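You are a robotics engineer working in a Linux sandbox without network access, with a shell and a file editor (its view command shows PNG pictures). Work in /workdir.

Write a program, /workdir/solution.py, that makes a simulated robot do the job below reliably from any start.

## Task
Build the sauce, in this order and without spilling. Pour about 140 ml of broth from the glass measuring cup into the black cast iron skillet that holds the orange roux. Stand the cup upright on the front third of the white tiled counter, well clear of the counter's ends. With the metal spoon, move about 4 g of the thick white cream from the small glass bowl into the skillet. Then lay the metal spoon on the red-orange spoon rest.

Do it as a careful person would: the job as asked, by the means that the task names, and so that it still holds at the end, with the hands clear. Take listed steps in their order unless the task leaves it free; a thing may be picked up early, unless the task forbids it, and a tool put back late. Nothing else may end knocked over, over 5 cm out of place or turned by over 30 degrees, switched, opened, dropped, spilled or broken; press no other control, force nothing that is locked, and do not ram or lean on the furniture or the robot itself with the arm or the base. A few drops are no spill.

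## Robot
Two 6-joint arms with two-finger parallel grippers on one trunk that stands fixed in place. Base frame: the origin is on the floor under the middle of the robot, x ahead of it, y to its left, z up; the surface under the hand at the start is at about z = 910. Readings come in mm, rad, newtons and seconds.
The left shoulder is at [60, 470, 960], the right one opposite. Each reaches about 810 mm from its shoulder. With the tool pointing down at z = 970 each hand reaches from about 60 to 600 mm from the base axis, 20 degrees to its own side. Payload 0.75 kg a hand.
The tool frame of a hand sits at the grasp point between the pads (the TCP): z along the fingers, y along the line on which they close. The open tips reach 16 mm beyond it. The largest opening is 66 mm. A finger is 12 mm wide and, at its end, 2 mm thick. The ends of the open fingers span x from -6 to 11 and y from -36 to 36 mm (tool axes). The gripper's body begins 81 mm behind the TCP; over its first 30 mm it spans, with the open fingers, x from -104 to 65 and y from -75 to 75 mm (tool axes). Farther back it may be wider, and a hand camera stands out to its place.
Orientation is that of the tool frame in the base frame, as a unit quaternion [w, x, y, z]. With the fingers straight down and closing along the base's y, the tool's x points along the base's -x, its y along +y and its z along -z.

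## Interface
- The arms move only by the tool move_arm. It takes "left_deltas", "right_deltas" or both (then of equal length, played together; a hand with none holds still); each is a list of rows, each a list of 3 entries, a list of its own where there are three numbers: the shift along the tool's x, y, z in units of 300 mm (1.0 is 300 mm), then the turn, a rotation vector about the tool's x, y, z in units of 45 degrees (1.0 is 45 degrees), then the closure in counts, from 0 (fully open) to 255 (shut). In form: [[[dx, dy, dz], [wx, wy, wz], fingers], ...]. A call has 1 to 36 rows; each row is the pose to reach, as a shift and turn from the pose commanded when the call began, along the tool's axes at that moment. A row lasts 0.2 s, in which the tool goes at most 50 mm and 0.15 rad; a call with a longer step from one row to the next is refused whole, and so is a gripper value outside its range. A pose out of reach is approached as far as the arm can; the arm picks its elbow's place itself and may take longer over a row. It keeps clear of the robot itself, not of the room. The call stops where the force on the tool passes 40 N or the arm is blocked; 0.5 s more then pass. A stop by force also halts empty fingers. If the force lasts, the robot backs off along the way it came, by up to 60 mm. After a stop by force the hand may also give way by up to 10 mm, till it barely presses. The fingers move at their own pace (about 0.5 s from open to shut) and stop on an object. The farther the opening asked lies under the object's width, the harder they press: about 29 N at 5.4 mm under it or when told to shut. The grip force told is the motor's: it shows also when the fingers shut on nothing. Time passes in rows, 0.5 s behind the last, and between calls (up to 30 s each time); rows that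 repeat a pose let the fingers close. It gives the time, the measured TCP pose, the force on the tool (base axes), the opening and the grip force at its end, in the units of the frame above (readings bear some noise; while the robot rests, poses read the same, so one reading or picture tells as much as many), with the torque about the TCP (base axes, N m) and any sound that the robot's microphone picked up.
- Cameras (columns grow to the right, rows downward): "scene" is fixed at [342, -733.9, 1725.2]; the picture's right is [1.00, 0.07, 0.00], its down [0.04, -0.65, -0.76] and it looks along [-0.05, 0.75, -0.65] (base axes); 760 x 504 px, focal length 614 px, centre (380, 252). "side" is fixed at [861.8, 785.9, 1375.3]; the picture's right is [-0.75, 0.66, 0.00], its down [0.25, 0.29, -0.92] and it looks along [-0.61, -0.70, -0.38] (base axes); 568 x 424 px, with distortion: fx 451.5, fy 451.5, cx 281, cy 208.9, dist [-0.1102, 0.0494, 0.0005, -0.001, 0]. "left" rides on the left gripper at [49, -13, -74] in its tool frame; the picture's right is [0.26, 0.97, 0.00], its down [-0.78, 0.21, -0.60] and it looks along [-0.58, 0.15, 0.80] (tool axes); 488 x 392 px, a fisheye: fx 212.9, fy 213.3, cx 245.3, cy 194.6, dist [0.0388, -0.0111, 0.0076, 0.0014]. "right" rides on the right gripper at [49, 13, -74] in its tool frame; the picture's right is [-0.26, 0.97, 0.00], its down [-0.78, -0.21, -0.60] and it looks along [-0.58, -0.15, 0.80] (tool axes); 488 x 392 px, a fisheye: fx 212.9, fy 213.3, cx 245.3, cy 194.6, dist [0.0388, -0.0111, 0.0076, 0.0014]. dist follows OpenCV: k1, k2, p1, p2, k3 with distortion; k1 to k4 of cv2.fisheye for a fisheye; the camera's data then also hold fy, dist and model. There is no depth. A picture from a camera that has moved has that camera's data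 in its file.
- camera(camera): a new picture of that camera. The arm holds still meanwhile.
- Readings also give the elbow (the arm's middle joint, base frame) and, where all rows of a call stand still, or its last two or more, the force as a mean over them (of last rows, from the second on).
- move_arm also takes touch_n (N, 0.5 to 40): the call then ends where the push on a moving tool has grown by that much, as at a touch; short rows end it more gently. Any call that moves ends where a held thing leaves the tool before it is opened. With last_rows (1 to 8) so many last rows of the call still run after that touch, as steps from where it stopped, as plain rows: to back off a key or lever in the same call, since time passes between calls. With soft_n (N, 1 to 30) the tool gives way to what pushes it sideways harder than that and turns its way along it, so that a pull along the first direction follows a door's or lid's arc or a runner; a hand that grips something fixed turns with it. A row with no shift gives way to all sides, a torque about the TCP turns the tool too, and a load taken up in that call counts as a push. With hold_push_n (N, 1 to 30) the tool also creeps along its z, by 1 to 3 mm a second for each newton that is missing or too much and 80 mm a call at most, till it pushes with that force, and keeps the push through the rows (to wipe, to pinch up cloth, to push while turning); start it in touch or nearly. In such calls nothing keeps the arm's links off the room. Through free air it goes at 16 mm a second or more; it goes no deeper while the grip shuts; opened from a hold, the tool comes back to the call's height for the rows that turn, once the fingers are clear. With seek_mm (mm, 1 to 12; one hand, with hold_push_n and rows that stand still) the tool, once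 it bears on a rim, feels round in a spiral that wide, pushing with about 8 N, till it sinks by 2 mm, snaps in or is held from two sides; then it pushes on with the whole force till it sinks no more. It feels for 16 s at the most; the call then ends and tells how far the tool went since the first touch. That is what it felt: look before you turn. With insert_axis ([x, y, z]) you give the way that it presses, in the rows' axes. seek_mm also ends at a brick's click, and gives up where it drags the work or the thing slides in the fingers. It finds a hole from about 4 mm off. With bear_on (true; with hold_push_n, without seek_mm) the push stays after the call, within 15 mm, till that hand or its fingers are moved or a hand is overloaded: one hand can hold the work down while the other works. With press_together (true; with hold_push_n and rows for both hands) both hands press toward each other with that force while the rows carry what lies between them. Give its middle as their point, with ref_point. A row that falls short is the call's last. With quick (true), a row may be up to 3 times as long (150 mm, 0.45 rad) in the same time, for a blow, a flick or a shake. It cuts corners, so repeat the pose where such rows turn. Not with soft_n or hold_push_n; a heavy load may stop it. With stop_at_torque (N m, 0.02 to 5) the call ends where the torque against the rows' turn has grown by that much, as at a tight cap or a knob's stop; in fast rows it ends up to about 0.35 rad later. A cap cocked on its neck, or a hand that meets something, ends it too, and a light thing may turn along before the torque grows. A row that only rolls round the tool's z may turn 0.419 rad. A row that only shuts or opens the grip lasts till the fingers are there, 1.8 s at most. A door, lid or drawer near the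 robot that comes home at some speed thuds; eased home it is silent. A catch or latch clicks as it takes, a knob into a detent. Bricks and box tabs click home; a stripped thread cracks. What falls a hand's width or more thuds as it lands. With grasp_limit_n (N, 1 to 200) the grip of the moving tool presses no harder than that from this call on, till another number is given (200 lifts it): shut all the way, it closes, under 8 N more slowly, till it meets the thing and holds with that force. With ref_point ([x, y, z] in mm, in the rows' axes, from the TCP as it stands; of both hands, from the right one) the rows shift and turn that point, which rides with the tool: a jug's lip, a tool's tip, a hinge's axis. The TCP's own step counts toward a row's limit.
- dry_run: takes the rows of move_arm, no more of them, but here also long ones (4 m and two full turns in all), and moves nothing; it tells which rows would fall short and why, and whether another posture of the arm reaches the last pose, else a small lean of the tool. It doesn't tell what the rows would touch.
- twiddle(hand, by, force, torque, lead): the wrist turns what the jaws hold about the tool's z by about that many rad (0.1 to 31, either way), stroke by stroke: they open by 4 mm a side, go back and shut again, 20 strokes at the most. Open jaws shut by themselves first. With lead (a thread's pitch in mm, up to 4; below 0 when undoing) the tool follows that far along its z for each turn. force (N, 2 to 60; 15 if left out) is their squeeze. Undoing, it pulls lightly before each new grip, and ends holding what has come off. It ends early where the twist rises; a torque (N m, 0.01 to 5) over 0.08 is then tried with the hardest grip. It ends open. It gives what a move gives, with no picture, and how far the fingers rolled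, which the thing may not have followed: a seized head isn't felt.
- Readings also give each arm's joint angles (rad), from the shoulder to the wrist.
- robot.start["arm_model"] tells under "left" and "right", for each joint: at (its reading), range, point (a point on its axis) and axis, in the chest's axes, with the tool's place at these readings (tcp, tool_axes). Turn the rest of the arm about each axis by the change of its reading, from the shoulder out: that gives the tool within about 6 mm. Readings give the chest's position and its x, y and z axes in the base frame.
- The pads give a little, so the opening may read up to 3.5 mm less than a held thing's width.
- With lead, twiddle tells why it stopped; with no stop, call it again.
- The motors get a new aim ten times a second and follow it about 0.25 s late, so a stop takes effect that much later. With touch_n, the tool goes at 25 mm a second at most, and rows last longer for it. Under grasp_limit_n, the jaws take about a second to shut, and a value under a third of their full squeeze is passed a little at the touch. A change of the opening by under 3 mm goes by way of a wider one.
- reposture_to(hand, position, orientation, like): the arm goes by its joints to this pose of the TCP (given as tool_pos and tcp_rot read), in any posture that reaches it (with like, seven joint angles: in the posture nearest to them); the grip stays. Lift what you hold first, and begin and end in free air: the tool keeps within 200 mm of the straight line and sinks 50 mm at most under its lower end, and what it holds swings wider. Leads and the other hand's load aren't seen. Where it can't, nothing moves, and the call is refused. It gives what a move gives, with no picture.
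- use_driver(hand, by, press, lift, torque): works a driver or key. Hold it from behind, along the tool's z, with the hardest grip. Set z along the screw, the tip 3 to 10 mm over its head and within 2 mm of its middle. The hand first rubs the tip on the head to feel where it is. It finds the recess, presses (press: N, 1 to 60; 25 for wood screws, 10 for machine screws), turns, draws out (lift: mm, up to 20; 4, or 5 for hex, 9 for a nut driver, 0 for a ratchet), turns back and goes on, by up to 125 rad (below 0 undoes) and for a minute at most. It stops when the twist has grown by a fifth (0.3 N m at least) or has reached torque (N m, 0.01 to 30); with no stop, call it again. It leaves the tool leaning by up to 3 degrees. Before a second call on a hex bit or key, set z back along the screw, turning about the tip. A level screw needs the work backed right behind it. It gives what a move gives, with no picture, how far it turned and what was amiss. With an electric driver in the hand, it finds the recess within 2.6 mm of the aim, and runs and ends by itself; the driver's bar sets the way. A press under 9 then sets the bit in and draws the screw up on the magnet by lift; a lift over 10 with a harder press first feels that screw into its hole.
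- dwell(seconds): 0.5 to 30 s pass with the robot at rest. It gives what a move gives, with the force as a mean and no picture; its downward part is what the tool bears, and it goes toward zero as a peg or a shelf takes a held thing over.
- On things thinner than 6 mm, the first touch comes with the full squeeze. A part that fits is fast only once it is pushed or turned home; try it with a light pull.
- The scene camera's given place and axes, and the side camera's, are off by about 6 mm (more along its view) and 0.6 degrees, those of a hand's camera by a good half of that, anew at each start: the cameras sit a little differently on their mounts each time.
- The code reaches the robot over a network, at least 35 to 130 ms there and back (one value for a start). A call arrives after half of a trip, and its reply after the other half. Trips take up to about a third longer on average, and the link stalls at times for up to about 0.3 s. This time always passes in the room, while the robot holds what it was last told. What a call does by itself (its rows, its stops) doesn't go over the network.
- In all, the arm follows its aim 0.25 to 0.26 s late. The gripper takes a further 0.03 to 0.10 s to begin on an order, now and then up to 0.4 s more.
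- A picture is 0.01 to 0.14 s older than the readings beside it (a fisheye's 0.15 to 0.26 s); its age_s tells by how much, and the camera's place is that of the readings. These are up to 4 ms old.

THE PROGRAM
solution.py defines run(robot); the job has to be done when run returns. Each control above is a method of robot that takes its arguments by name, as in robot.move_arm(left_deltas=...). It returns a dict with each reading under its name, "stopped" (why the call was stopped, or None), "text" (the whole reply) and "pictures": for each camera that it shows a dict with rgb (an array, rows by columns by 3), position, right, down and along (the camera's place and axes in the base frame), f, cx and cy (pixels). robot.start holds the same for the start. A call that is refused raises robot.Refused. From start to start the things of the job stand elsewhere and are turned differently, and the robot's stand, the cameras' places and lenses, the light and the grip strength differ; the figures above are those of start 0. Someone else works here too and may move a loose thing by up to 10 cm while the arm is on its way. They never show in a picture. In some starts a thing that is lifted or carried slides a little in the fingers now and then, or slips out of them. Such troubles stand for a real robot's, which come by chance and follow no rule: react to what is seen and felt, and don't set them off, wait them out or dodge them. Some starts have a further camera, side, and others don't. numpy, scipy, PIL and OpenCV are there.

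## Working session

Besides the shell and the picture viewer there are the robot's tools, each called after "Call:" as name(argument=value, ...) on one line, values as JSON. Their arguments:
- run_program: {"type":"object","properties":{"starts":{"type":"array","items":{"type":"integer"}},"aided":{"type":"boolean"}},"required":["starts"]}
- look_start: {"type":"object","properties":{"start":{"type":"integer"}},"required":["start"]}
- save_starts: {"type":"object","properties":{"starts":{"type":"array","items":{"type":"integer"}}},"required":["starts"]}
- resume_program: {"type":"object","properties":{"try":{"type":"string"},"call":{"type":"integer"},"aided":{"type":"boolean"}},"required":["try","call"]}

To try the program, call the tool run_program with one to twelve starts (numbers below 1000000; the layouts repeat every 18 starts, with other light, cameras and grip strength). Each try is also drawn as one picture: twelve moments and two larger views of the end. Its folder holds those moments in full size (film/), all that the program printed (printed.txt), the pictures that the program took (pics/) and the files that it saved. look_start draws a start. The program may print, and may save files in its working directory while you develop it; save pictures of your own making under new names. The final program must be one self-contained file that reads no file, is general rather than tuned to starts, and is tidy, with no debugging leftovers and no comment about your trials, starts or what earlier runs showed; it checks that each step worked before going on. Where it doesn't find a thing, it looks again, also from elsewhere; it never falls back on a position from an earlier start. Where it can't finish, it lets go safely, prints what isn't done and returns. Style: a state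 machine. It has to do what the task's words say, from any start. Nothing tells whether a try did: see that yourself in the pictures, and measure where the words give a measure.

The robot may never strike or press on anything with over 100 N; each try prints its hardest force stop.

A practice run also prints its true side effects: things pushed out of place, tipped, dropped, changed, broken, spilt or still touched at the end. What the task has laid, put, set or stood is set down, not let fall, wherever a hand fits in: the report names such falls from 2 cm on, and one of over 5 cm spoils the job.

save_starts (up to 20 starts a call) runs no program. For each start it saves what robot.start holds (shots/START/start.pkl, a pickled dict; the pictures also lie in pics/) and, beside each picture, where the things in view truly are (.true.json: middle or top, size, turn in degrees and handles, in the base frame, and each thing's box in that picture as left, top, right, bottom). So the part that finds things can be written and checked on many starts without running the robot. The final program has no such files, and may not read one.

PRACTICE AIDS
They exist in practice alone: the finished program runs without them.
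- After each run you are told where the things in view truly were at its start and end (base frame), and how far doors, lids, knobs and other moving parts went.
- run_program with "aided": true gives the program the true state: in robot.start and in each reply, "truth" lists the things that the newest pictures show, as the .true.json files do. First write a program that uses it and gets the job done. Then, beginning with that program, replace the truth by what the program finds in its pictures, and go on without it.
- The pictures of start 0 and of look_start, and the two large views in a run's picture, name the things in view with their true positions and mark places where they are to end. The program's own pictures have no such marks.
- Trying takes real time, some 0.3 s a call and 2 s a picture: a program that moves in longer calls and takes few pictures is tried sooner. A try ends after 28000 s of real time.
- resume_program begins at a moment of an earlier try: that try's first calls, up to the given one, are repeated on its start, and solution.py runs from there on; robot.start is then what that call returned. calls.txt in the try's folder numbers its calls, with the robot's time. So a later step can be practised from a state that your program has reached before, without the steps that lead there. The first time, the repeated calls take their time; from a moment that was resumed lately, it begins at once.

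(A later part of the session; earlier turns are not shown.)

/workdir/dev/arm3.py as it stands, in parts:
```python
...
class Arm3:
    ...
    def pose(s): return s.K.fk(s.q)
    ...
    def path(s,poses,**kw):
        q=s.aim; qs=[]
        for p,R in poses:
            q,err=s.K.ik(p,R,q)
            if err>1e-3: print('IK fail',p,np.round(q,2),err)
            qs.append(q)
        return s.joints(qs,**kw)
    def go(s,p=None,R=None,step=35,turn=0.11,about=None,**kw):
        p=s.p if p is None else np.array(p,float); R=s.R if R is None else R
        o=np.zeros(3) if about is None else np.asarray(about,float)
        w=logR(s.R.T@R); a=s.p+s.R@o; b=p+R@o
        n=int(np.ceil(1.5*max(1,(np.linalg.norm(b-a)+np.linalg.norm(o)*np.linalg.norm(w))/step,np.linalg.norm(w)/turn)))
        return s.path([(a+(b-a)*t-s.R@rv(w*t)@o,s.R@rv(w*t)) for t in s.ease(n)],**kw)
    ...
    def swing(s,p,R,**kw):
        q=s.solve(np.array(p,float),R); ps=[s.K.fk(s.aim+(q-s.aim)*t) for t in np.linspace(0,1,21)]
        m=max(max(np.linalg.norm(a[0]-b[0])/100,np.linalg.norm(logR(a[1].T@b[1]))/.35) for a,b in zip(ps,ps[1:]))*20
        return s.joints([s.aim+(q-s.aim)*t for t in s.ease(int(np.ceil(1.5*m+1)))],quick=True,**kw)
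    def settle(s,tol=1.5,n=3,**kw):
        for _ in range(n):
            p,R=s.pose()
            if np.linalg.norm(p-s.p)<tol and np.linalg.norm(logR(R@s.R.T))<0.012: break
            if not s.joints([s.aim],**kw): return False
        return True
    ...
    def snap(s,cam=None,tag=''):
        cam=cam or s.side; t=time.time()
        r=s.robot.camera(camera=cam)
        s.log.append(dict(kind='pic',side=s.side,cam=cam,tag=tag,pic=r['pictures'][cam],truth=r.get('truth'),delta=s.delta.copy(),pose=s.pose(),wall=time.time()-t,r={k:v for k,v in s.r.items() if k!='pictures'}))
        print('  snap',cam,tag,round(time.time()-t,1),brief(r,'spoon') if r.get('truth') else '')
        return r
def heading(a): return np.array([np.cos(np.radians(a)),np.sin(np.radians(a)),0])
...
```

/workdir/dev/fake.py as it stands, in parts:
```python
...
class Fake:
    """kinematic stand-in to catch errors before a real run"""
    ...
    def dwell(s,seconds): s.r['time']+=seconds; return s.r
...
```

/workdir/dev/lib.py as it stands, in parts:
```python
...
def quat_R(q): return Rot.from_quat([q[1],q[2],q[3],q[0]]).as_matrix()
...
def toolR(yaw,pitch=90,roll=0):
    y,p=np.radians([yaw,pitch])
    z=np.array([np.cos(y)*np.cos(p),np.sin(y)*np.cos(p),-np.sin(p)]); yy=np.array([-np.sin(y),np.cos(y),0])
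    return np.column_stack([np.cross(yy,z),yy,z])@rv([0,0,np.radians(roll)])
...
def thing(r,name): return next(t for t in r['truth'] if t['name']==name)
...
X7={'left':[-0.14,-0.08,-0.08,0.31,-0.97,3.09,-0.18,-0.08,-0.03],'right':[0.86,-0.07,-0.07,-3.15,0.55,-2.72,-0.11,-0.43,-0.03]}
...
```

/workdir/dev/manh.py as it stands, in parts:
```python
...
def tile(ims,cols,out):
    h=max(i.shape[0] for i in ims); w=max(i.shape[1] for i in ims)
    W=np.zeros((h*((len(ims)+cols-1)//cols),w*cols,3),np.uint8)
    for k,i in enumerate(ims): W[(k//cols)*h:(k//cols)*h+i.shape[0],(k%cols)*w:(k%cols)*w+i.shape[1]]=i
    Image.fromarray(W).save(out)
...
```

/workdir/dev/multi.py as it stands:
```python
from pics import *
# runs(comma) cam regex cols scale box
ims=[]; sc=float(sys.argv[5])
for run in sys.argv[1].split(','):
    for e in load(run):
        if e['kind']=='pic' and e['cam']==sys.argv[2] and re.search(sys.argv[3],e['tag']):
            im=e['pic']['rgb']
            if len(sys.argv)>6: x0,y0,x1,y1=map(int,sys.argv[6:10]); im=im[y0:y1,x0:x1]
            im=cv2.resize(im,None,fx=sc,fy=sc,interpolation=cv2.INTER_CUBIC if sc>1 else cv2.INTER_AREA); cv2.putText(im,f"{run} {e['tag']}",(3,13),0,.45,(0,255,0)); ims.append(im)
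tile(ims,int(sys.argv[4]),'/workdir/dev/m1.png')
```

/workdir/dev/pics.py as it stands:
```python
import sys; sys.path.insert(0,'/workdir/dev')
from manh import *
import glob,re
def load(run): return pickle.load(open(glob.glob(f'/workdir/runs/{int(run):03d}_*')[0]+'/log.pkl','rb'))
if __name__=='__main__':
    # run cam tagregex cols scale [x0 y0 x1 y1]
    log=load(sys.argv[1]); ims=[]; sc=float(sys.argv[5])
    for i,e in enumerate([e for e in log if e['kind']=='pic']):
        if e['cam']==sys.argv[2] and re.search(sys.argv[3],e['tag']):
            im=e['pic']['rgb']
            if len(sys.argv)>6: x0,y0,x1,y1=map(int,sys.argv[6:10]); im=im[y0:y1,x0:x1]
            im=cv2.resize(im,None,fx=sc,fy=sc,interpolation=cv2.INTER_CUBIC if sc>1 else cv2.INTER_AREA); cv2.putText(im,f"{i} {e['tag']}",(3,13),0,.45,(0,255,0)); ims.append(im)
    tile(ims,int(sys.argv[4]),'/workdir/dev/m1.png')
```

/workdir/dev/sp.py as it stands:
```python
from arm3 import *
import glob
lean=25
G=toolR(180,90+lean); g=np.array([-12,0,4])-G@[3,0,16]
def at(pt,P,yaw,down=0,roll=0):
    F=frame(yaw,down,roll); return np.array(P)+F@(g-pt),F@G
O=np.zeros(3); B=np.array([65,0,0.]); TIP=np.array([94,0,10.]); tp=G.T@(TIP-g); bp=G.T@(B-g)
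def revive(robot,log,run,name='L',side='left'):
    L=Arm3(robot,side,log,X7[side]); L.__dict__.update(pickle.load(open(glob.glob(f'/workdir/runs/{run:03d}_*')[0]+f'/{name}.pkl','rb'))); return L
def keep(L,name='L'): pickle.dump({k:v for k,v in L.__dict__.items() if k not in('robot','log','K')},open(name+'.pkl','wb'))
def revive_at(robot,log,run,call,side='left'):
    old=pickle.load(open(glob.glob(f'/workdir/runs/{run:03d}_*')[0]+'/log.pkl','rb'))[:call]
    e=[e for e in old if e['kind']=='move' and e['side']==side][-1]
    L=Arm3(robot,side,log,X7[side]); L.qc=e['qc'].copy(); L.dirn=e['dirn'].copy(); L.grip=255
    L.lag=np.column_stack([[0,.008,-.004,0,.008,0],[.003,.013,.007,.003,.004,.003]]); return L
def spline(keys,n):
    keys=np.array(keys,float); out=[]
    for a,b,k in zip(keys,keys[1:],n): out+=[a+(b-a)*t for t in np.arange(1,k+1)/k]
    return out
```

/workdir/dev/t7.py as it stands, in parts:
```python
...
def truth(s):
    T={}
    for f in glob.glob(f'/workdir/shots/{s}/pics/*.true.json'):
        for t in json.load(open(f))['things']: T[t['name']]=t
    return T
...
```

```bash
cd /workdir; cat > solution.py <<'EOF'
import sys,time,os; sys.path.insert(0,'/workdir/dev')
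from sp import *
def run(robot):
    log=[]; t0=time.time(); z=12
    try:
        L=revive_at(robot,log,10,11); A=Arm3(robot,'right',log,X7['right'])
        b0=np.array([380,210,910.]); b=b0.copy(); y=-15; d=heading(y); n=heading(y+90)
        T=lambda u,z,dn,v=0,roll=0: at(TIP,b+d*u+n*v+[0,0,z],y,dn,roll)
        def seq(keys,n,**kw):
            L.path([T(*k) for k in spline(keys,n)],quiet=True,**kw); e=log[-1]; s=thing(L.r,'spoon'); bw=thing(L.r,'prep bowl')
            a=np.radians(s['tilt']); c=np.array(s['centre'])-b0
            print(keys[-1],'cost',round(e['wall']/(len(e['rows'])*.2+.5),1),'tip u,z',round(c@d+94*np.cos(a)+np.sin(a),1),round(c[2]-94*np.sin(a)+np.cos(a),1),s['tilt'],bw['centre'],bw['yaw'],L.r['left_width'])
        def look(tag): A.snap(tag=tag); L.snap(tag=tag)
        A.swing([405,120,1075],toolR(100,12,180))
        L.go(*T(15,42,30),about=tp); L.settle()
        s=thing(L.r,'spoon'); p,R=L.pose(); F=R@G.T; off=np.array(s['centre'])-(p+F@([0,0,9]-g)); print('offset',off,s['tilt']); b=b-off
        OUT=(28,62,-5); UP=(28,130,-5)
        seq([(15,42,30),(18,z,30)],[6],hold=2)
        seq([(18,z,30),(25,z+26,14),OUT,UP],[1,1,3],quick=True,hold=0); look('0')
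        robot.dwell(seconds=1); look('1')
        robot.dwell(seconds=2); look('3')
        robot.dwell(seconds=4); look('7')
        seq([UP,(28,140,-15)],[3],hold=5); look('tipup')
    finally:
        pickle.dump(log,open('log.pkl','wb')); print('wall',time.time()-t0)
EOF
python - <<'EOF'
import sys; sys.path.insert(0,'/workdir/dev')
from arm3 import *
from fake import Fake
A=Arm3(Fake(7),'right',[],X7['right']); A.swing([405,120,1075],toolR(100,12,180))
EOF
```

```text
t=3.6 w0 r aim [ 405.  120. 1075.] err [-0.7  2.8 -2.7] rot [ 0.   0.5 -0.1] dir [ 1  1 -1  1 -1  1] lag [0 0 0 0 0 0] sag [ 5 10 -7  5 -5  5] b [ 5 11  8  5  5  6] F [-0.8, -0.2, -1.4] w 65.9 q [0.81 0.77 0.87 1.37 0.93 1.65] 
```

Call:
resume_program(try="runs/010_start7", call=11, aided=true)

```text
start 7: the program ran to its end; ended at 37 s after 19 calls; force stops 0; side effects: spilled 8 ml or g; dessert spoon is still touched; something was spilt; picture: runs/022_start7/film.png
truly, at the start (base frame, mm): measuring cup middle [370.0, -210.0, 959.0], turned -135.0 degrees; cast iron skillet middle [315.0, -35.0, 935.0], turned -135.0 degrees; front counter top [350.0, -120.0, 910.0], turned -90.0 degrees; spoon middle [365.0, 367.0, 919.0], turned 167.0 degrees; prep bowl middle [380.0, 210.0, 932.0], turned -90.0 degrees; spoon rest middle [360.0, 485.0, 917.0], turned -90.0 degrees; roasted chilli middle [546.0, -441.0, 938.0], turned -52.0 degrees; roasted chilli middle [543.0, -546.0, 938.0], turned 50.0 degrees; roasted chilli middle [616.0, -461.0, 939.0], turned -110.0 degrees; roasted chilli middle [609.0, -575.0, 938.0], turned 125.0 degrees; wooden board middle [615.0, -565.0, 919.0], turned -89.0 degrees; sausage half slice middle [656.0, 362.0, 935.0], turned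 -178.0 degrees; sausage slice middle [645.0, 427.0, 935.0], turned -23.0 degrees; top drawer middle [455.0, 430.0, 780.0], slid to 0.0 (shut 0.0, open 475.0); shrimp piece middle [670.0, 295.0, 936.0], turned 179.0 degrees; sausage half slice middle [661.0, 406.0, 934.0], turned 100.0 degrees
truly, at the end (base frame, mm): measuring cup middle [370.0, -210.0, 959.0], turned -135.0 degrees; cast iron skillet middle [315.0, -35.0, 935.0], turned -135.0 degrees; front counter top [350.0, -120.0, 910.0], turned -90.0 degrees; spoon middle [318.0, 227.0, 1023.0], turned -15.0 degrees; prep bowl middle [380.0, 210.0, 932.0], turned -90.0 degrees; spoon rest middle [360.0, 485.0, 917.0], turned -90.0 degrees; shrimp piece middle [681.0, 219.0, 936.0], turned -61.0 degrees; shrimp piece middle [674.0, 242.0, 935.0], turned -102.0 degrees; shrimp piece middle [686.0, 243.0, 945.0], turned -121.0 degrees; shrimp piece middle [702.0, 212.0, 936.0], turned -115.0 degrees; shrimp piece middle [683.0, 261.0, 936.0], turned 176.0 degrees; shrimp piece middle [678.0, 278.0, 935.0], turned 176.0 degrees; shrimp piece middle [696.0, 239.0, 936.0], turned -123.0 degrees; shrimp piece middle [670.0, 295.0, 936.0], turned 179.0 degrees; shrimp piece middle [709.0, 224.0, 944.0], turned -104.0 degrees; shrimp piece middle [696.0, 268.0, 944.0], turned -173.0 degrees
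truly, parts that move: top drawer slides from 0 (shut) to 475 (open) mm: 0 at the start, 0 to 0 on the way, 0 at the end
120. 1075.] err [  0.6   0.8 -11.9] rot [-1.  -0.2  0.2] dir [ 1  1 -1  1 -1  1] lag [ -4   5   9 -15   6 -12] sag [ 1 14  1 -9  0 -5] b [ 5 10  8  5  5  6] F [-16.1, -17.9, -0.4] w 65.9 q [0.81 0.77 0.88 1.35 0.94 1.63] 
t=20.7 w2 l aim [ 301.4  231.1 1016. ] err [ 0.2 -0.7  2.1] rot [-0.1 -0.3 -0. ] dir [ 1  1  1 -1 -1 -1] lag [  0  -6 -14   0  13   5] sag [ 3  7 -7 -3  9  2] b [ 3 13  7  3  4  3] F [2.7, -0.2, 5.8] w 7.0 q [ 0.76 -0.01  1.72  0.04  1.5  -2.65] 
t=21.7 w5 l aim [ 301.4  231.1 1016. ] err [-0.6 -0.7  0. ] rot [-0.2 -0.1 -0.1] dir [-1  1  1  1 -1 -1] lag [  7  -6 -11  -4   9   3] sag [ 3  7 -5 -2  6  1] b [ 3 13  7  2  4  3] F [0.2, -1.7, 5.7] w 7.0 q [ 0.76 -0.01  1.73  0.04  1.49 -2.65] 
offset [-6.79545038  0.43982158  1.81287338] 30
(18, 12, 30) cost 4.7 tip u,z 17.4 12.9 30 [380.0, 210.0, 932.0] -90.0 7.0
(28, 130, -5) cost 16.6 tip u,z 24.6 109.8 5 [380.0, 210.0, 932.0] -90.0 7.0
  snap right 0 6.2 {'centre': [313.0, 227.0, 1027.0], 'yaw': -15.0, 'tilt': 5, 'foot_top_z': [1011.0, 1043.0], 'handles': [[288.0, 234.0, 1025.0]]}
  snap left 0 5.5 {'centre': [313.0, 227.0, 1028.0], 'yaw': -15.0, 'tilt': 5, 'foot_top_z': [1011.0, 1044.0], 'handles': [[288.0, 234.0, 1025.0]]}
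  snap right 1 2.0 {'centre': [313.0, 227.0, 1028.0], 'yaw': -15.0, 'tilt': 5, 'foot_top_z': [1012.0, 1045.0], 'handles': [[288.0, 233.0, 1026.0]]}
  snap left 1 1.4 {'centre': [313.0, 227.0, 1028.0], 'yaw': -15.0, 'tilt': 5, 'foot_top_z': [1012.0, 1045.0], 'handles': [[288.0, 233.0, 1026.0]]}
  snap right 3 4.0 {'centre': [313.0, 226.0, 1029.0], 'yaw': -15.0, 'tilt': 5, 'foot_top_z': [1012.0, 1046.0], 'handles': [[288.0, 233.0, 1027.0]]}
  snap left 3 1.4 {'centre': [313.0, 226.0, 1029.0], 'yaw': -15.0, 'tilt': 5, 'foot_top_z': [1012.0, 1046.0], 'handles': [[288.0, 233.0, 1027.0]]}
  snap right 7 4.7 {'centre': [313.0, 226.0, 1030.0], 'yaw': -15.0, 'tilt': 5, 'foot_top_z': [1013.0, 1047.0], 'handles': [[288.0, 233.0, 1028.0]]}
  snap left 7 1.5 {'centre': [313.0, 226.0, 1030.0], 'yaw': -15.0, 'tilt': 5, 'foot_top_z': [1013.0, 1047.0], 'handles': [[288.0, 233.0, 1028.0]]}
(28, 140, -15) cost 2.5 tip u,z 26.8 89.6 15 [380.0, 210.0, 932.0] -90.0 7.0
  snap right tipup 4.3 {'centre': [318.0, 227.0, 1023.0], 'yaw': -15.0, 'tilt': 15, 'foot_top_z': [990.0, 1055.0], 'handles': [[293.0, 233.0, 1016.0]]}
  snap left tipup 1.7 {'centre': [318.0, 227.0, 1023.0], 'yaw': -15.0, 'tilt': 15, 'foot_top_z': [990.0, 1055.0], 'handles': [[293.0, 233.0, 1016.0]]}
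wall 106.89901280403137
```

```bash
cd /workdir; python dev/multi.py 22 left . 5 1.6 200 0 380 130; cp dev/m1.png dev/m2.png; python dev/multi.py 22 right . 3 1.6 100 0 400 220
```

```text
(no output)
```

View /workdir/dev/m1.png

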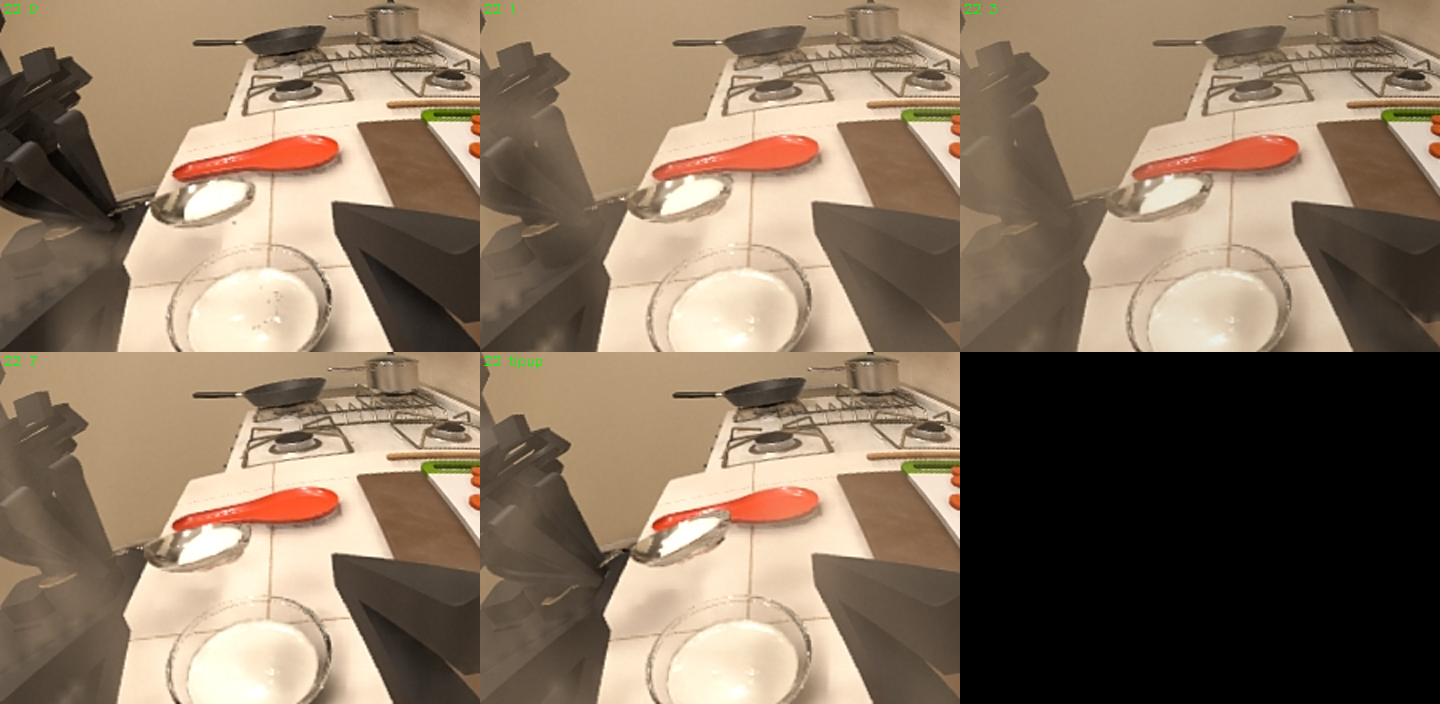

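View /workdir/dev/m2.png

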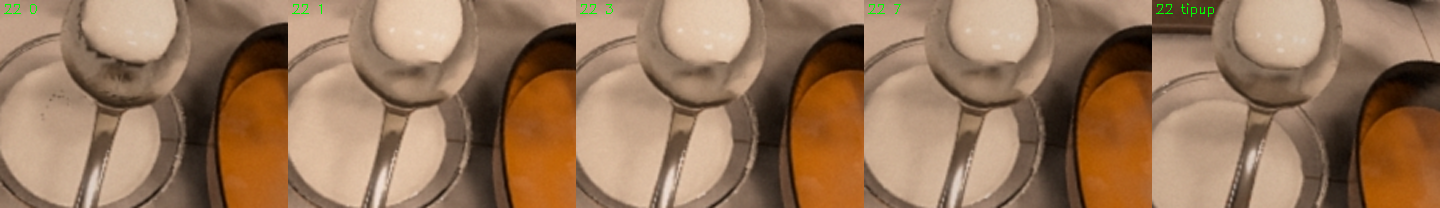

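```bash
cd /workdir; ls runs/020_start7/pics runs/021_start7/pics runs/021_start7 | head -40; python - <<'EOF'
from PIL import Image
import glob,numpy as np
for r in('018','020','021'):
    print(r,[ (f.split('/')[-1],Image.open(f).size) for f in sorted(glob.glob(f'/workdir/runs/{r}_start7/film/*'))][:14])
EOF
cat runs/020_start7/printed.txt | cut -c1-120 | head -8
```

```text
runs/020_start7/pics:
025_left.json
025_left.png
028_left.json
028_left.png
030_left.json
030_left.png
033_left.json
033_left.png
035_left.json
035_left.png
038_left.json
038_left.png
040_left.json
040_left.png
043_left.json
043_left.png

runs/021_start7:
calls.txt
film
film.png
pics
printed.txt
solution.py

runs/021_start7/pics:
030_left.json
030_left.png
018 [('00_15s.png', (640, 400)), ('01_15s.png', (640, 400)), ('02_15s.png', (640, 400)), ('03_20s.png', (640, 400)), ('04_20s.png', (640, 400)), ('05_20s.png', (640, 400)), ('06_20s.png', (640, 400)), ('07_20s.png', (640, 400)), ('08_20s.png', (640, 400)), ('09_24s.png', (640, 400)), ('10_24s.png', (640, 400)), ('11_24s.png', (640, 400))]
020 [('00_15s.png', (640, 400)), ('01_20s.png', (640, 400)), ('02_20s.png', (640, 400)), ('03_26s.png', (640, 400)), ('04_26s.png', (640, 400)), ('05_32s.png', (640, 400)), ('06_32s.png', (640, 400)), ('07_37s.png', (640, 400)), ('08_37s.png', (640, 400)), ('09_44s.png', (640, 400)), ('10_44s.png', (640, 400)), ('11_44s.png', (640, 400))]
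021 [('00_24s.png', (640, 400)), ('01_24s.png', (640, 400)), ('02_24s.png', (640, 400)), ('03_29s.png', (640, 400)), ('04_29s.png', (640, 400)), ('05_29s.png', (640, 400)), ('06_29s.png', (640, 400)), ('07_29s.png', (640, 400)), ('08_29s.png', (640, 400)), ('09_30s.png', (640, 400)), ('10_30s.png', (640, 400)), ('11_30s.png', (640, 400))]
t=26.4 w18 l aim [304.1 232.2 982.1] err [-1.8 -0.3 -0.4] rot [-0.  -0.2  0.1] dir [ 1 -1  1 -1 -1  1] lag [ 7 17 -5 -9 
  snap left tipup 5.0 {'centre': [315.0, 227.0, 978.0], 'yaw': -15.0, 'tilt': 14, 'foot_top_z': [947.0, 1010.0], 'handle
t=28.9 w5 l aim [ 269.9   98.5 1025. ] err [ 3.7 -0.3 -0.7] rot [ 0.2 -0.1 -0. ] dir [ 1  1 -1  1  1 -1] lag [-2  1  0 -
  snap left carried 3.7 {'centre': [283.0, 87.0, 1018.0], 'yaw': -37.0, 'tilt': 8, 'foot_top_z': [997.0, 1040.0], 'handl
t=31.8 w7 l aim [ 266.4   88.8 1046.6] err [-1.5 -0.9 -0.7] rot [-0.1  0.  -0.3] dir [ 1  1 -1 -1  1 -1] lag [ 3  2  3 -
  snap left r35 5.1 {'centre': [276.0, 81.0, 1037.0], 'yaw': -37.0, 'tilt': 35, 'foot_top_z': [1010.0, 1064.0], 'handles
t=34.3 w6 l aim [ 263.    85.  1041.1] err [0.9 0.8 0.7] rot [-0.1  0.4 -0.2] dir [ 1  1 -1 -1  1 -1] lag [ 0 -3  6 -1 -
  snap left r60 3.8 {'centre': [276.0, 80.0, 1035.0], 'yaw': -37.0, 'tilt': 60, 'foot_top_z': [1004.0, 1065.0], 'handles
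```

View /workdir/runs/021_start7/film.png

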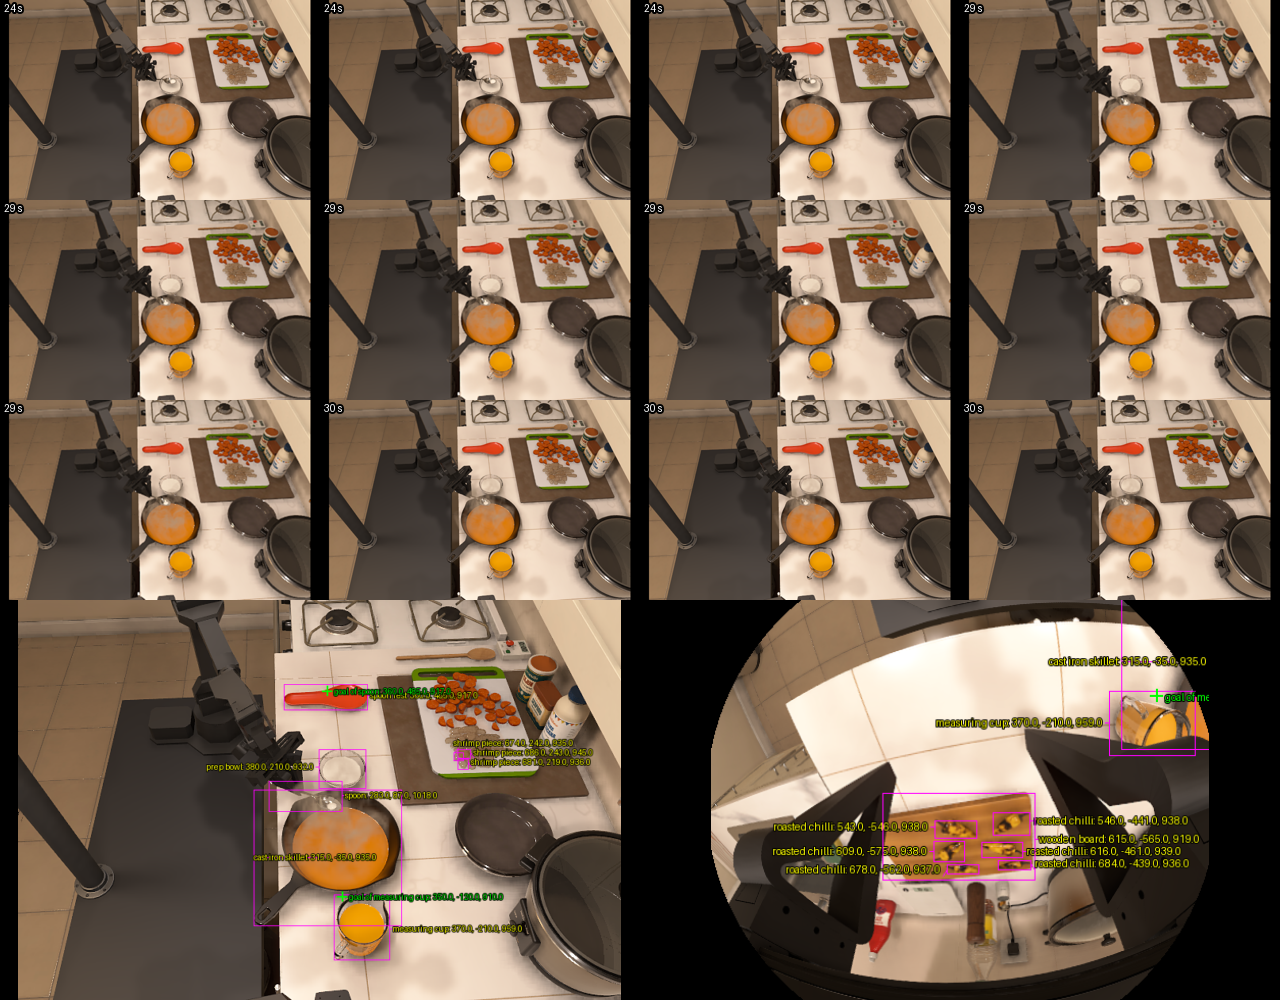

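```bash
cd /workdir; ls runs/018_start7/pics; python - <<'EOF'
import sys; sys.path.insert(0,'dev')
from manh import *
import glob
fs=sorted(glob.glob('runs/018_start7/pics/*left.png'))[-1:]+['runs/020_start7/pics/025_left.png','runs/020_start7/pics/028_left.png','runs/020_start7/pics/030_left.png','runs/021_start7/pics/030_left.png']
tile([cv2.resize(np.array(Image.open(f).convert('RGB'))[:90,225:345],None,fx=2.4,fy=2.4,interpolation=cv2.INTER_CUBIC) for f in fs],5,'dev/m1.png')
EOF
```

```text
020_left.json
020_left.png
022_left.json
022_left.png
024_left.json
024_left.png
```

View /workdir/dev/m1.png

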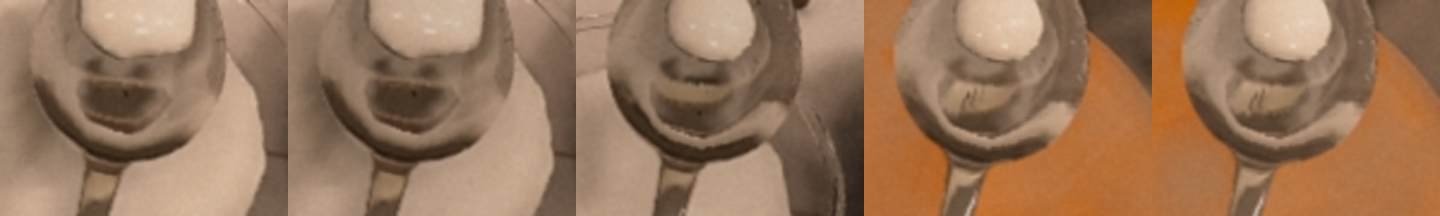

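```bash
cd /workdir; cat > /tmp/a.py <<'EOF'
import sys; sys.path.insert(0,'/workdir/dev')
from t7 import *
for s in range(18):
    T=truth(s); st=pickle.load(open(f'/workdir/shots/{s}/start.pkl','rb'))
    f=lambda n:(tuple(int(v) for v in T[n]['centre'][:2]),int(T[n]['yaw'])) if n in T else None
    o=[]
    for h in('left','right'):
        R=quat_R(st[h+'_tcp_rot']); p=st['pictures'][h]; o.append(np.round(R.T@(np.array(p['position'])-st[h+'_tool_pos']),1)); o.append(np.round(R.T@p['along'],3)); o.append(round(p['f'],1))
    print(s,f('measuring cup'),f('cast iron skillet'),f('prep bowl'),f('spoon'),f('spoon rest'),f('front counter'),np.round(st['left_tool_pos']),np.round(st['right_tool_pos']),'side' in st['pictures'])
    print('      ',*o,np.round(st['pictures']['scene']['position']),st['chest position'])
EOF
python /tmp/a.py; python dev/t9.py | cut -c1-170 | head -40
```

```text
run 5 measuring cup
t= 14.6 tip in cup [-39.9  -1.9  31.7] pitch 59.9 tilt 0 z 910.0 tcpz 956 w 3.8 g 32.4 []
t= 17.6 tip in cup [-40.2  -2.1  32.2] pitch 58.8 tilt 4 z 914.0 tcpz 968 w 3.5 g 31.9 []
t= 20.2 tip in cup [-40.1  -2.   32.5] pitch 58.5 tilt 4 z 939.0 tcpz 992 w 3.5 g 31.5 []
t= 40.1 tip in cup [-39.6  -1.2  31.8] pitch 58.6 tilt 1 z 909.0 tcpz 957 w 3.5 g 31.8 []
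t= 56.9 tip in cup [-39.6  -1.1  37.2] pitch 45.3 tilt 0 z 910.0 tcpz 959 w 4.6 g 32.2 []
t= 59.9 tip in cup [-39.7  -1.6  37.7] pitch 44.9 tilt 3 z 914.0 tcpz 969 w 4.6 g 32.0 []
t= 62.6 tip in cup [-42.6  -1.9  58.4] pitch 38.9 tilt 9 z 910.0 tcpz 995 w 5.4 g 32.3 []
t= 82.5 tip in cup [-43.7  -1.6  55. ] pitch 40.1 tilt 2 z 908.0 tcpz 977 w 5.4 g 32.1 []
t= 97.2 tip in cup [-40.1  -2.3  34.5] pitch 51.7 tilt 0 z 910.0 tcpz 957 w 4.1 g 31.9 []
t=100.2 tip in cup [-40.1  -2.6  34.6] pitch 51.9 tilt 3 z 914.0 tcpz 966 w 4.1 g 32.1 []
t=102.9 tip in cup [-40.2  -1.3  34.9] pitch 51.8 tilt 3 z 938.0 tcpz 991 w 4.1 g 31.8 []
t=122.6 tip in cup [-39.4  -1.5  34.7] pitch 51.9 tilt 0 z 910.0 tcpz 957 w 4.1 g 32.2 []
t=137.4 tip in cup [-43.7  -2.1  32.9] pitch 67.8 tilt 0 z 910.0 tcpz 958 w 8.4 g 32.2 []
t=140.4 tip in cup [-40.6  -1.4  38. ] pitch 61.8 tilt 8 z 907.0 tcpz 973 w 3.0 g 32.1 []
t=143.1 tip in cup [-41.8  -2.4  37.8] pitch 61.9 tilt 9 z 923.0 tcpz 991 w 3.0 g 32.2 []
t=162.8 tip in cup [-42.8  -1.8  35.9] pitch 66.5 tilt 1 z 909.0 tcpz 962 w 3.0 g 32.2 []
run 8 spoon
t= 13.1 centre in tool [ 2.4 -0.4 11.2] handle [-22.1  -1.2  -0.1] tilt 12 w 5.1
t= 15.4 centre in tool [ 1.5 -1.2 11. ] handle [-22.   -1.1  -0.1] tilt 12 w 5.1
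t= 19.5 centre in tool [-5.4  0.4 10.5] handle [-28.9   1.2  -0.6] tilt 33 w 5.1
t= 22.1 centre in tool [-5.1  0.7 10.5] handle [-28.9   0.8  -0.5] tilt 33 w 5.1
t= 23.1 centre in tool [-5.9  0.4  9.5] handle [-29.4   1.2  -0.5] tilt 33 w 5.1
t= 27.6 centre in tool [-5.5  0.4  7.3] handle [-29.3   1.1  -2.6] tilt 13 w 5.1
t= 29.2 centre in tool [-5.2  1.2  7.1] handle [-30.    1.1  -3.4] tilt 13 w 5.1
t= 33.2 centre in tool [-5.1  3.   8.9] handle [-29.1   3.4  -2.2] tilt 14 w 5.1
t= 35.9 centre in tool [-4.9  2.7  7.7] handle [-28.3   3.9  -3.3] tilt 34 w 5.1
t= 38.7 centre in tool [-3.8  3.4  6.2] handle [-28.1   4.1  -4.8] tilt 55 w 5.1
t= 41.4 centre in tool [-3.7  2.9  5.6] handle [-27.8   3.8  -5.7] tilt 74 w 5.1
t= 43.8 centre in tool [-3.6  2.6  4.4] handle [-27.3   2.9  -6.2] tilt 89 w 5.1
t= 46.4 centre in tool [-3.3  1.2  3.5] handle [-26.7   2.5  -7.2] tilt 104 w 5.1
t= 55.5 centre in tool [-3.9 -0.2  2.3] handle [-28.    3.6  -7.7] tilt 90 w 1.4
t= 58.2 centre in tool [-3.9 -2.4  1.1] handle [-28.1   1.5  -8.3] tilt 89 w 1.4
t= 59.9 centre in tool [-4.2 -2.2  3.8] handle [-28.1   1.   -6.2] tilt 94 w 1.4
t= 60.9 centre in tool [-3.5 -2.7  4. ] handle [-28.2   1.5  -5.7] tilt 94 w 1.4
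t= 63.5 centre in tool [-4.  -2.7  4.3] handle [-27.7   1.2  -5.7] tilt 94 w 1.4
t= 68.0 centre in tool [-4.  -2.3  1.8] handle [-27.9   1.5  -8.2] tilt 89 w 1.4
t= 69.7 centre in tool [-3.9 -3.2  1.6] handle [-27.8   0.7  -8.4] tilt 89 w 1.4
t= 72.5 centre in tool [-3.4 -2.2  1.6] handle [-27.3   1.7  -8.4] tilt 89 w 1.4
t= 80.3 centre in tool [-2.5 -2.7 -0.4] handle [-26.4   0.9 -10.7] tilt 176 w 1.4Traceback (most recent call last):
  File "/tmp/a.py", line 9, in <module>
    print(s,f('measuring cup'),f('cast iron skillet'),f('prep bowl'),f('spoon'),f('spoon rest'),f('front counter'),np.round(st['left_tool_pos']),np.round(st['right_tool_pos']),'side' in st['pictures'])
                                                                                                ~^^^^^^^^^^^^^^^^^
  File "/tmp/a.py", line 5, in <lambda>
    f=lambda n:(tuple(int(v) for v in T[n]['centre'][:2]),int(T[n]['yaw'])) if n in T else None
                                      ~~~~^^^^^^^^^^
KeyError: 'centre'
```

```bash
cd /workdir; sed -i "s/T\[n\]\['centre'\]\[:2\]/T[n].get('centre',T[n].get('top'))[:2]/" /tmp/a.py; python /tmp/a.py; python dev/t9.py | tail -32 | cut -c1-120
```

```text
0 ((370, -210), -135) ((315, -35), -135) ((380, 210), -90) ((343, 369), 171) ((360, 485), -90) ((350, -120), -90) [ 274.  226. 1165.] [ 300. -470. 1158.] True
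       [ 48.6 -14.8 -73.6] [-0.578  0.153  0.802] 212.9 [ 49.6  13.  -74.3] [-0.579 -0.153  0.801] 212.9 [ 342. -734. 1725.] [-0.0, 0.1, 960.0]
1 ((370, -210), -135) ((315, -35), -135) ((380, 210), -90) ((368, 381), -3) ((373, 498), 90) ((350, -120), -90) [ 290.  302. 1166.] [ 300. -470. 1159.] True
       [ 49.3 -13.1 -73.8] [-0.576  0.152  0.803] 212.9 [ 48.2  13.8 -74. ] [-0.577 -0.152  0.803] 212.9 [-118.  728. 1692.] [-0.1, 0.1, 960.1]
2 ((370, -160), -135) ((315, 15), -135) ((380, 260), -90) ((340, 390), -90) ((423, 471), -1) ((350, -70), -90) [ 299.  293. 1166.] [ 301. -470. 1158.] True
       [ 48.9 -11.1 -73.8] [-0.576  0.152  0.803] 212.9 [ 47.3  12.9 -74.4] [-0.577 -0.152  0.802] 212.9 [ 366. -656. 1825.] [0.0, 0.1, 960.0]
3 ((420, -260), -135) ((365, -85), -135) ((430, 160), -90) ((447, 331), -166) ((410, 435), -90) ((400, -170), -90) [ 255.  140. 1165.] [ 300. -470. 1159.] True
       [ 47.9 -14.4 -73.6] [-0.578  0.153  0.802] 212.9 [ 49.7  12.9 -74.1] [-0.579 -0.152  0.801] 212.9 [ 317.  845. 1581.] [0.2, 0.0, 960.1]
4 ((370, -210), -135) ((315, -35), -135) ((380, 210), -90) ((297, 334), 4) ((385, 520), 137) ((350, -120), -90) [ 308.  284. 1166.] [ 300. -471. 1158.] True
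       [ 49.4 -14.3 -73.8] [-0.578  0.152  0.801] 212.9 [ 49.2  13.6 -74.5] [-0.577 -0.153  0.803] 212.9 [ 418. -767. 1677.] [-0.0, -0.0, 960.2]
5 ((370, -310), -135) ((315, -135), -135) ((380, 110), -90) ((346, 224), 4) ((308, 370), 82) ((350, -220), -90) [ 263.  122. 1165.] [ 264. -122. 1165.] True
       [ 47.9 -11.8 -73.7] [-0.578  0.152  0.802] 212.9 [ 48.2  12.4 -74.4] [-0.576 -0.153  0.803] 212.9 [ 210.  818. 1572.] [0.0, 0.0, 959.9]
6 ((370, -260), -135) ((315, -85), -135) ((380, 160), -90) ((395, 320), -15) ((360, 435), -90) ((350, -170), -90) [ 293.  200. 1165.] [ 300. -470. 1158.] True
       [ 46.5 -13.  -73.5] [-0.575  0.152  0.804] 212.9 [ 49.2  11.4 -74.5] [-0.574 -0.153  0.804] 212.9 [ 513. -595. 1825.] [-0.2, 0.2, 959.9]
7 ((370, -210), -135) ((315, -35), -135) ((380, 210), -90) ((365, 367), 167) ((360, 485), -90) ((350, -120), -90) [ 312.  322. 1165.] [ 301. -470. 1158.] True
       [ 50.2 -12.9 -74.1] [-0.576  0.154  0.803] 212.9 [ 48.9  14.1 -74.3] [-0.577 -0.153  0.802] 212.9 [ 276. -561. 1898.] [0.1, 0.1, 960.1]
8 ((370, -210), -135) ((315, -35), -135) ((399, 310), -18) ((255, 311), 84) ((342, 500), -89) ((350, -120), -90) [ 343.  399. 1166.] [ 301. -470. 1158.] True
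       [ 47.8 -14.3 -73.6] [-0.577  0.152  0.803] 212.9 [ 49.6  12.4 -74.2] [-0.578 -0.153  0.802] 212.9 [ 661. -977. 1903.] [0.1, -0.1, 960.0]
9 ((370, -160), -135) ((315, 15), -135) ((380, 260), -90) ((319, 386), -162) ((370, 557), 128) ((350, -70), -90) [ 293.  300. 1166.] [ 301. -470. 1158.] True
       [ 47.6 -11.4 -73.9] [-0.577  0.152  0.802] 212.9 [ 47.9  12.  -74.1] [-0.577 -0.152  0.803] 212.9 [ 528. -638. 1816.] [-0.0, -0.1, 960.2]
10 ((420, -260), -135) ((365, -85), -135) ((430, 160), -90) ((370, 313), 169) ((398, 423), 87) ((400, -170), -90) [ 257.  135. 1164.] [ 300. -470. 1158.] True
       [ 47.1 -14.5 -73.5] [-0.577  0.153  0.803] 212.9 [ 50.   12.3 -74.6] [-0.575 -0.153  0.804] 212.9 [ 391.  769. 1687.] [-0.0, 0.1, 960.1]
11 ((370, -160), -135) ((315, 15), -135) ((380, 260), -90) ((404, 408), 155) ((360, 535), -90) ((350, -70), -90) [ 277.  314. 1166.] [ 300. -470. 1158.] True
       [ 50.3 -13.8 -73.6] [-0.577  0.152  0.803] 212.9 [ 48.7  14.2 -74.7] [-0.576 -0.152  0.803] 212.9 [ 276. -632. 1846.] [-0.0, -0.0, 960.0]
12 ((420, -160), -135) ((365, 15), -135) ((430, 260), -90) ((386, 420), 165) ((410, 535), -90) ((400, -70), -90) [ 318.  387. 1166.] [ 300. -470. 1158.] True
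       [ 49.9 -14.1 -73.4] [-0.578  0.153  0.802] 212.9 [ 49.3  14.  -74. ] [-0.579 -0.152  0.801] 212.9 [ 523. 1181. 1849.] [-0.1, 0.1, 959.8]
13 ((420, -210), -135) ((365, -35), -135) ((430, 210), -90) ((425, 351), 147) ((410, 485), -90) ((400, -120), -90) [ 285.  212. 1165.] [ 300. -470. 1158.] True
       [ 49.7 -11.9 -73.8] [-0.578  0.152  0.802] 212.9 [ 47.7  13.1 -73.9] [-0.579 -0.153  0.801] 212.9 [ 537. -847. 2092.] [-0.2, 0.1, 960.0]
14 ((420, -210), -135) ((365, -35), -135) ((430, 210), -90) ((443, 355), -23) ((410, 485), -90) ((400, -120), -90) [ 288.  206. 1165.] [ 300. -470. 1159.] True
       [ 47.6 -13.7 -73.7] [-0.578  0.153  0.801] 212.9 [ 49.   12.3 -74.1] [-0.575 -0.152  0.804] 212.9 [ 628.  778. 2171.] [-0.2, 0.1, 960.0]
15 ((370, -210), -135) ((315, -35), -135) ((380, 210), -90) ((375, 319), 6) ((378, 474), 90) ((350, -120), -90) [ 305.  287. 1165.] [ 300. -470. 1158.] True
       [ 49.7 -14.3 -73.8] [-0.578  0.155  0.801] 212.9 [ 49.   13.9 -74.5] [-0.577 -0.152  0.802] 212.9 [-227.  999. 1854.] [-0.1, -0.1, 960.1]
16 ((420, -360), -135) ((365, -185), -135) ((430, 60), -90) ((364, 165), -7) ((410, 335), -90) ((400, -270), -90) [ 268.  113. 1164.] [ 254. -140. 1165.] True
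       [ 47.3 -12.4 -73.8] [-0.577  0.154  0.802] 212.9 [ 48.2  12.  -74.2] [-0.578 -0.153  0.802] 212.9 [ 450.  732. 1620.] [-0.1, 0.0, 960.0]
17 ((370, -310), -135) ((315, -135), -135) ((380, 110), -90) ((314, 255), -176) ((315, 360), -99) ((350, -220), -90) [ 304.  183. 1164.] [ 278.  -85. 1164.] True
       [ 50.8 -13.4 -74. ] [-0.574  0.153  0.804] 212.9 [ 48.7  14.5 -74.6] [-0.575 -0.153  0.804] 212.9 [ 654.  659. 2152.] [-0.0, -0.1, 959.9]
t= 86.8 centre in tool [-3.3 -3.1  2.2] handle [-28.1   1.   -8.3] tilt 89 w 1.4
t= 88.5 centre in tool [-3.1 -4.7  1.6] handle [-27.1  -1.3  -8.4] tilt 89 w 1.4
t= 89.5 centre in tool [-3.7 -5.2  1.6] handle [-27.7  -1.6  -8.5] tilt 89 w 1.4
t= 90.5 centre in tool [-3.1 -4.6  1.8] handle [-27.8  -2.1  -8.7] tilt 89 w 1.4
t= 93.8 centre in tool [-2.6 -5.3  0.9] handle [-26.7  -0.8  -9.3] tilt 93 w 1.4
t= 94.8 centre in tool [-2.7 -5.4  0.6] handle [-26.8  -0.8  -9.6] tilt 93 w 1.4
run 9 spoon
t= 70.9 centre in tool [20.8 -1.1 20.4] handle [-3.8 -1.2  9.9] tilt 0 w 7.6
t= 73.3 centre in tool [20.7 -1.1 19.9] handle [-2.9 -1.2  9.7] tilt 1 w 7.6
t= 77.2 centre in tool [13.4  1.3 18.8] handle [-10.3   1.1   8.7] tilt 30 w 7.6
t= 78.2 centre in tool [13.1  1.7 18.9] handle [-10.7   1.6   7.8] tilt 30 w 7.6
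t= 79.2 centre in tool [13.7  1.3 19.3] handle [-10.2   1.2   8.3] tilt 30 w 7.6
t= 80.2 centre in tool [13.7  2.2 19. ] handle [-10.    2.    8.9] tilt 30 w 7.6
t= 82.4 centre in tool [12.9  2.1 18.8] handle [-10.9   1.2   8.4] tilt 24 w 7.6
t= 86.3 centre in tool [12.9  1.7 18.2] handle [-11.1   1.4   6.5] tilt 13 w 7.6
t= 90.7 centre in tool [12.9  1.3 16.3] handle [-10.8   1.    5.6] tilt 3 w 7.6
t= 95.3 centre in tool [13.8  1.6 20.1] handle [-9.9  1.3  9.5] tilt 45 w 7.6
t= 98.0 centre in tool [12.6  1.7 18.7] handle [-11.1   1.8   7.4] tilt 25 w 7.6
t=100.1 centre in tool [13.7  1.7 16.6] handle [-10.8   1.7   5.2] tilt 3 w 7.6
t=104.8 centre in tool [13.8  1.4 21. ] handle [-10.    2.2   9.3] tilt 46 w 7.6
t=107.5 centre in tool [13.   2.2 19.4] handle [-10.6   2.3   8.1] tilt 25 w 7.6
t=111.4 centre in tool [13.2  1.1 18.1] handle [-10.7   1.6   7.6] tilt 13 w 7.6
t=113.1 centre in tool [12.7  1.6 17.2] handle [-10.6   1.4   5.5] tilt 3 w 7.6
t=114.8 centre in tool [12.5  1.4 16.9] handle [-11.1   1.3   6. ] tilt 3 w 7.6
t=118.4 centre in tool [13.4 -0.5 16.9] handle [-10.6  -0.4   5.9] tilt 3 w 7.6
t=121.5 centre in tool [13.4 -0.4 17.7] handle [-10.8   0.    6.8] tilt 11 w 7.6
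t=124.4 centre in tool [12.4 -0.5 19.1] handle [-11.    0.3   8. ] tilt 21 w 7.6
t=127.5 centre in tool [13.1 -0.  20.2] handle [-10.4   0.1   9.1] tilt 36 w 7.6
t=130.6 centre in tool [13.9 -0.5 21.5] handle [-9.8  0.1  9.3] tilt 51 w 7.6
t=133.9 centre in tool [12.9  0.3 17.7] handle [-10.9  -0.2   6.7] tilt 2 w 7.6
t=135.6 centre in tool [13.2 -0.9 17.4] handle [-10.4  -0.4   5.3] tilt 2 w 7.6
t=138.2 centre in tool [13.1 -0.8 18.5] handle [-9.8 -0.4  5.1] tilt 4 w 7.6
```

```bash
cd /workdir; cat > /tmp/a.py <<'EOF'
import sys; sys.path.insert(0,'/workdir/dev')
from manh import *
ims=[]
for h,pts in(('left',[(177,132),(310,165)]),('right',[(174,160),(308,127)])):
    for s in range(18):
        st=pickle.load(open(f'/workdir/shots/{s}/start.pkl','rb')); p=st['pictures'][h]
        R=quat_R(st[h+'_tcp_rot']); o=R.T@(np.array(p['position'])-st[h+'_tool_pos'])
        for (x,y) in pts:
            im=cv2.resize(p['rgb'][y-20:y+20,x-20:x+20],None,fx=3,fy=3,interpolation=cv2.INTER_CUBIC); im[60,:]=im[:,60]=(0,255,0)
            cv2.putText(im,f"{s} {o[0]-49:.1f} {o[1]-(13 if h=='right' else -13):.1f}",(2,10),0,.35,(255,0,0)); ims.append(im)
tile(ims,12,'/workdir/dev/m1.png')
EOF
python /tmp/a.py
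```

```text
(no output)
```

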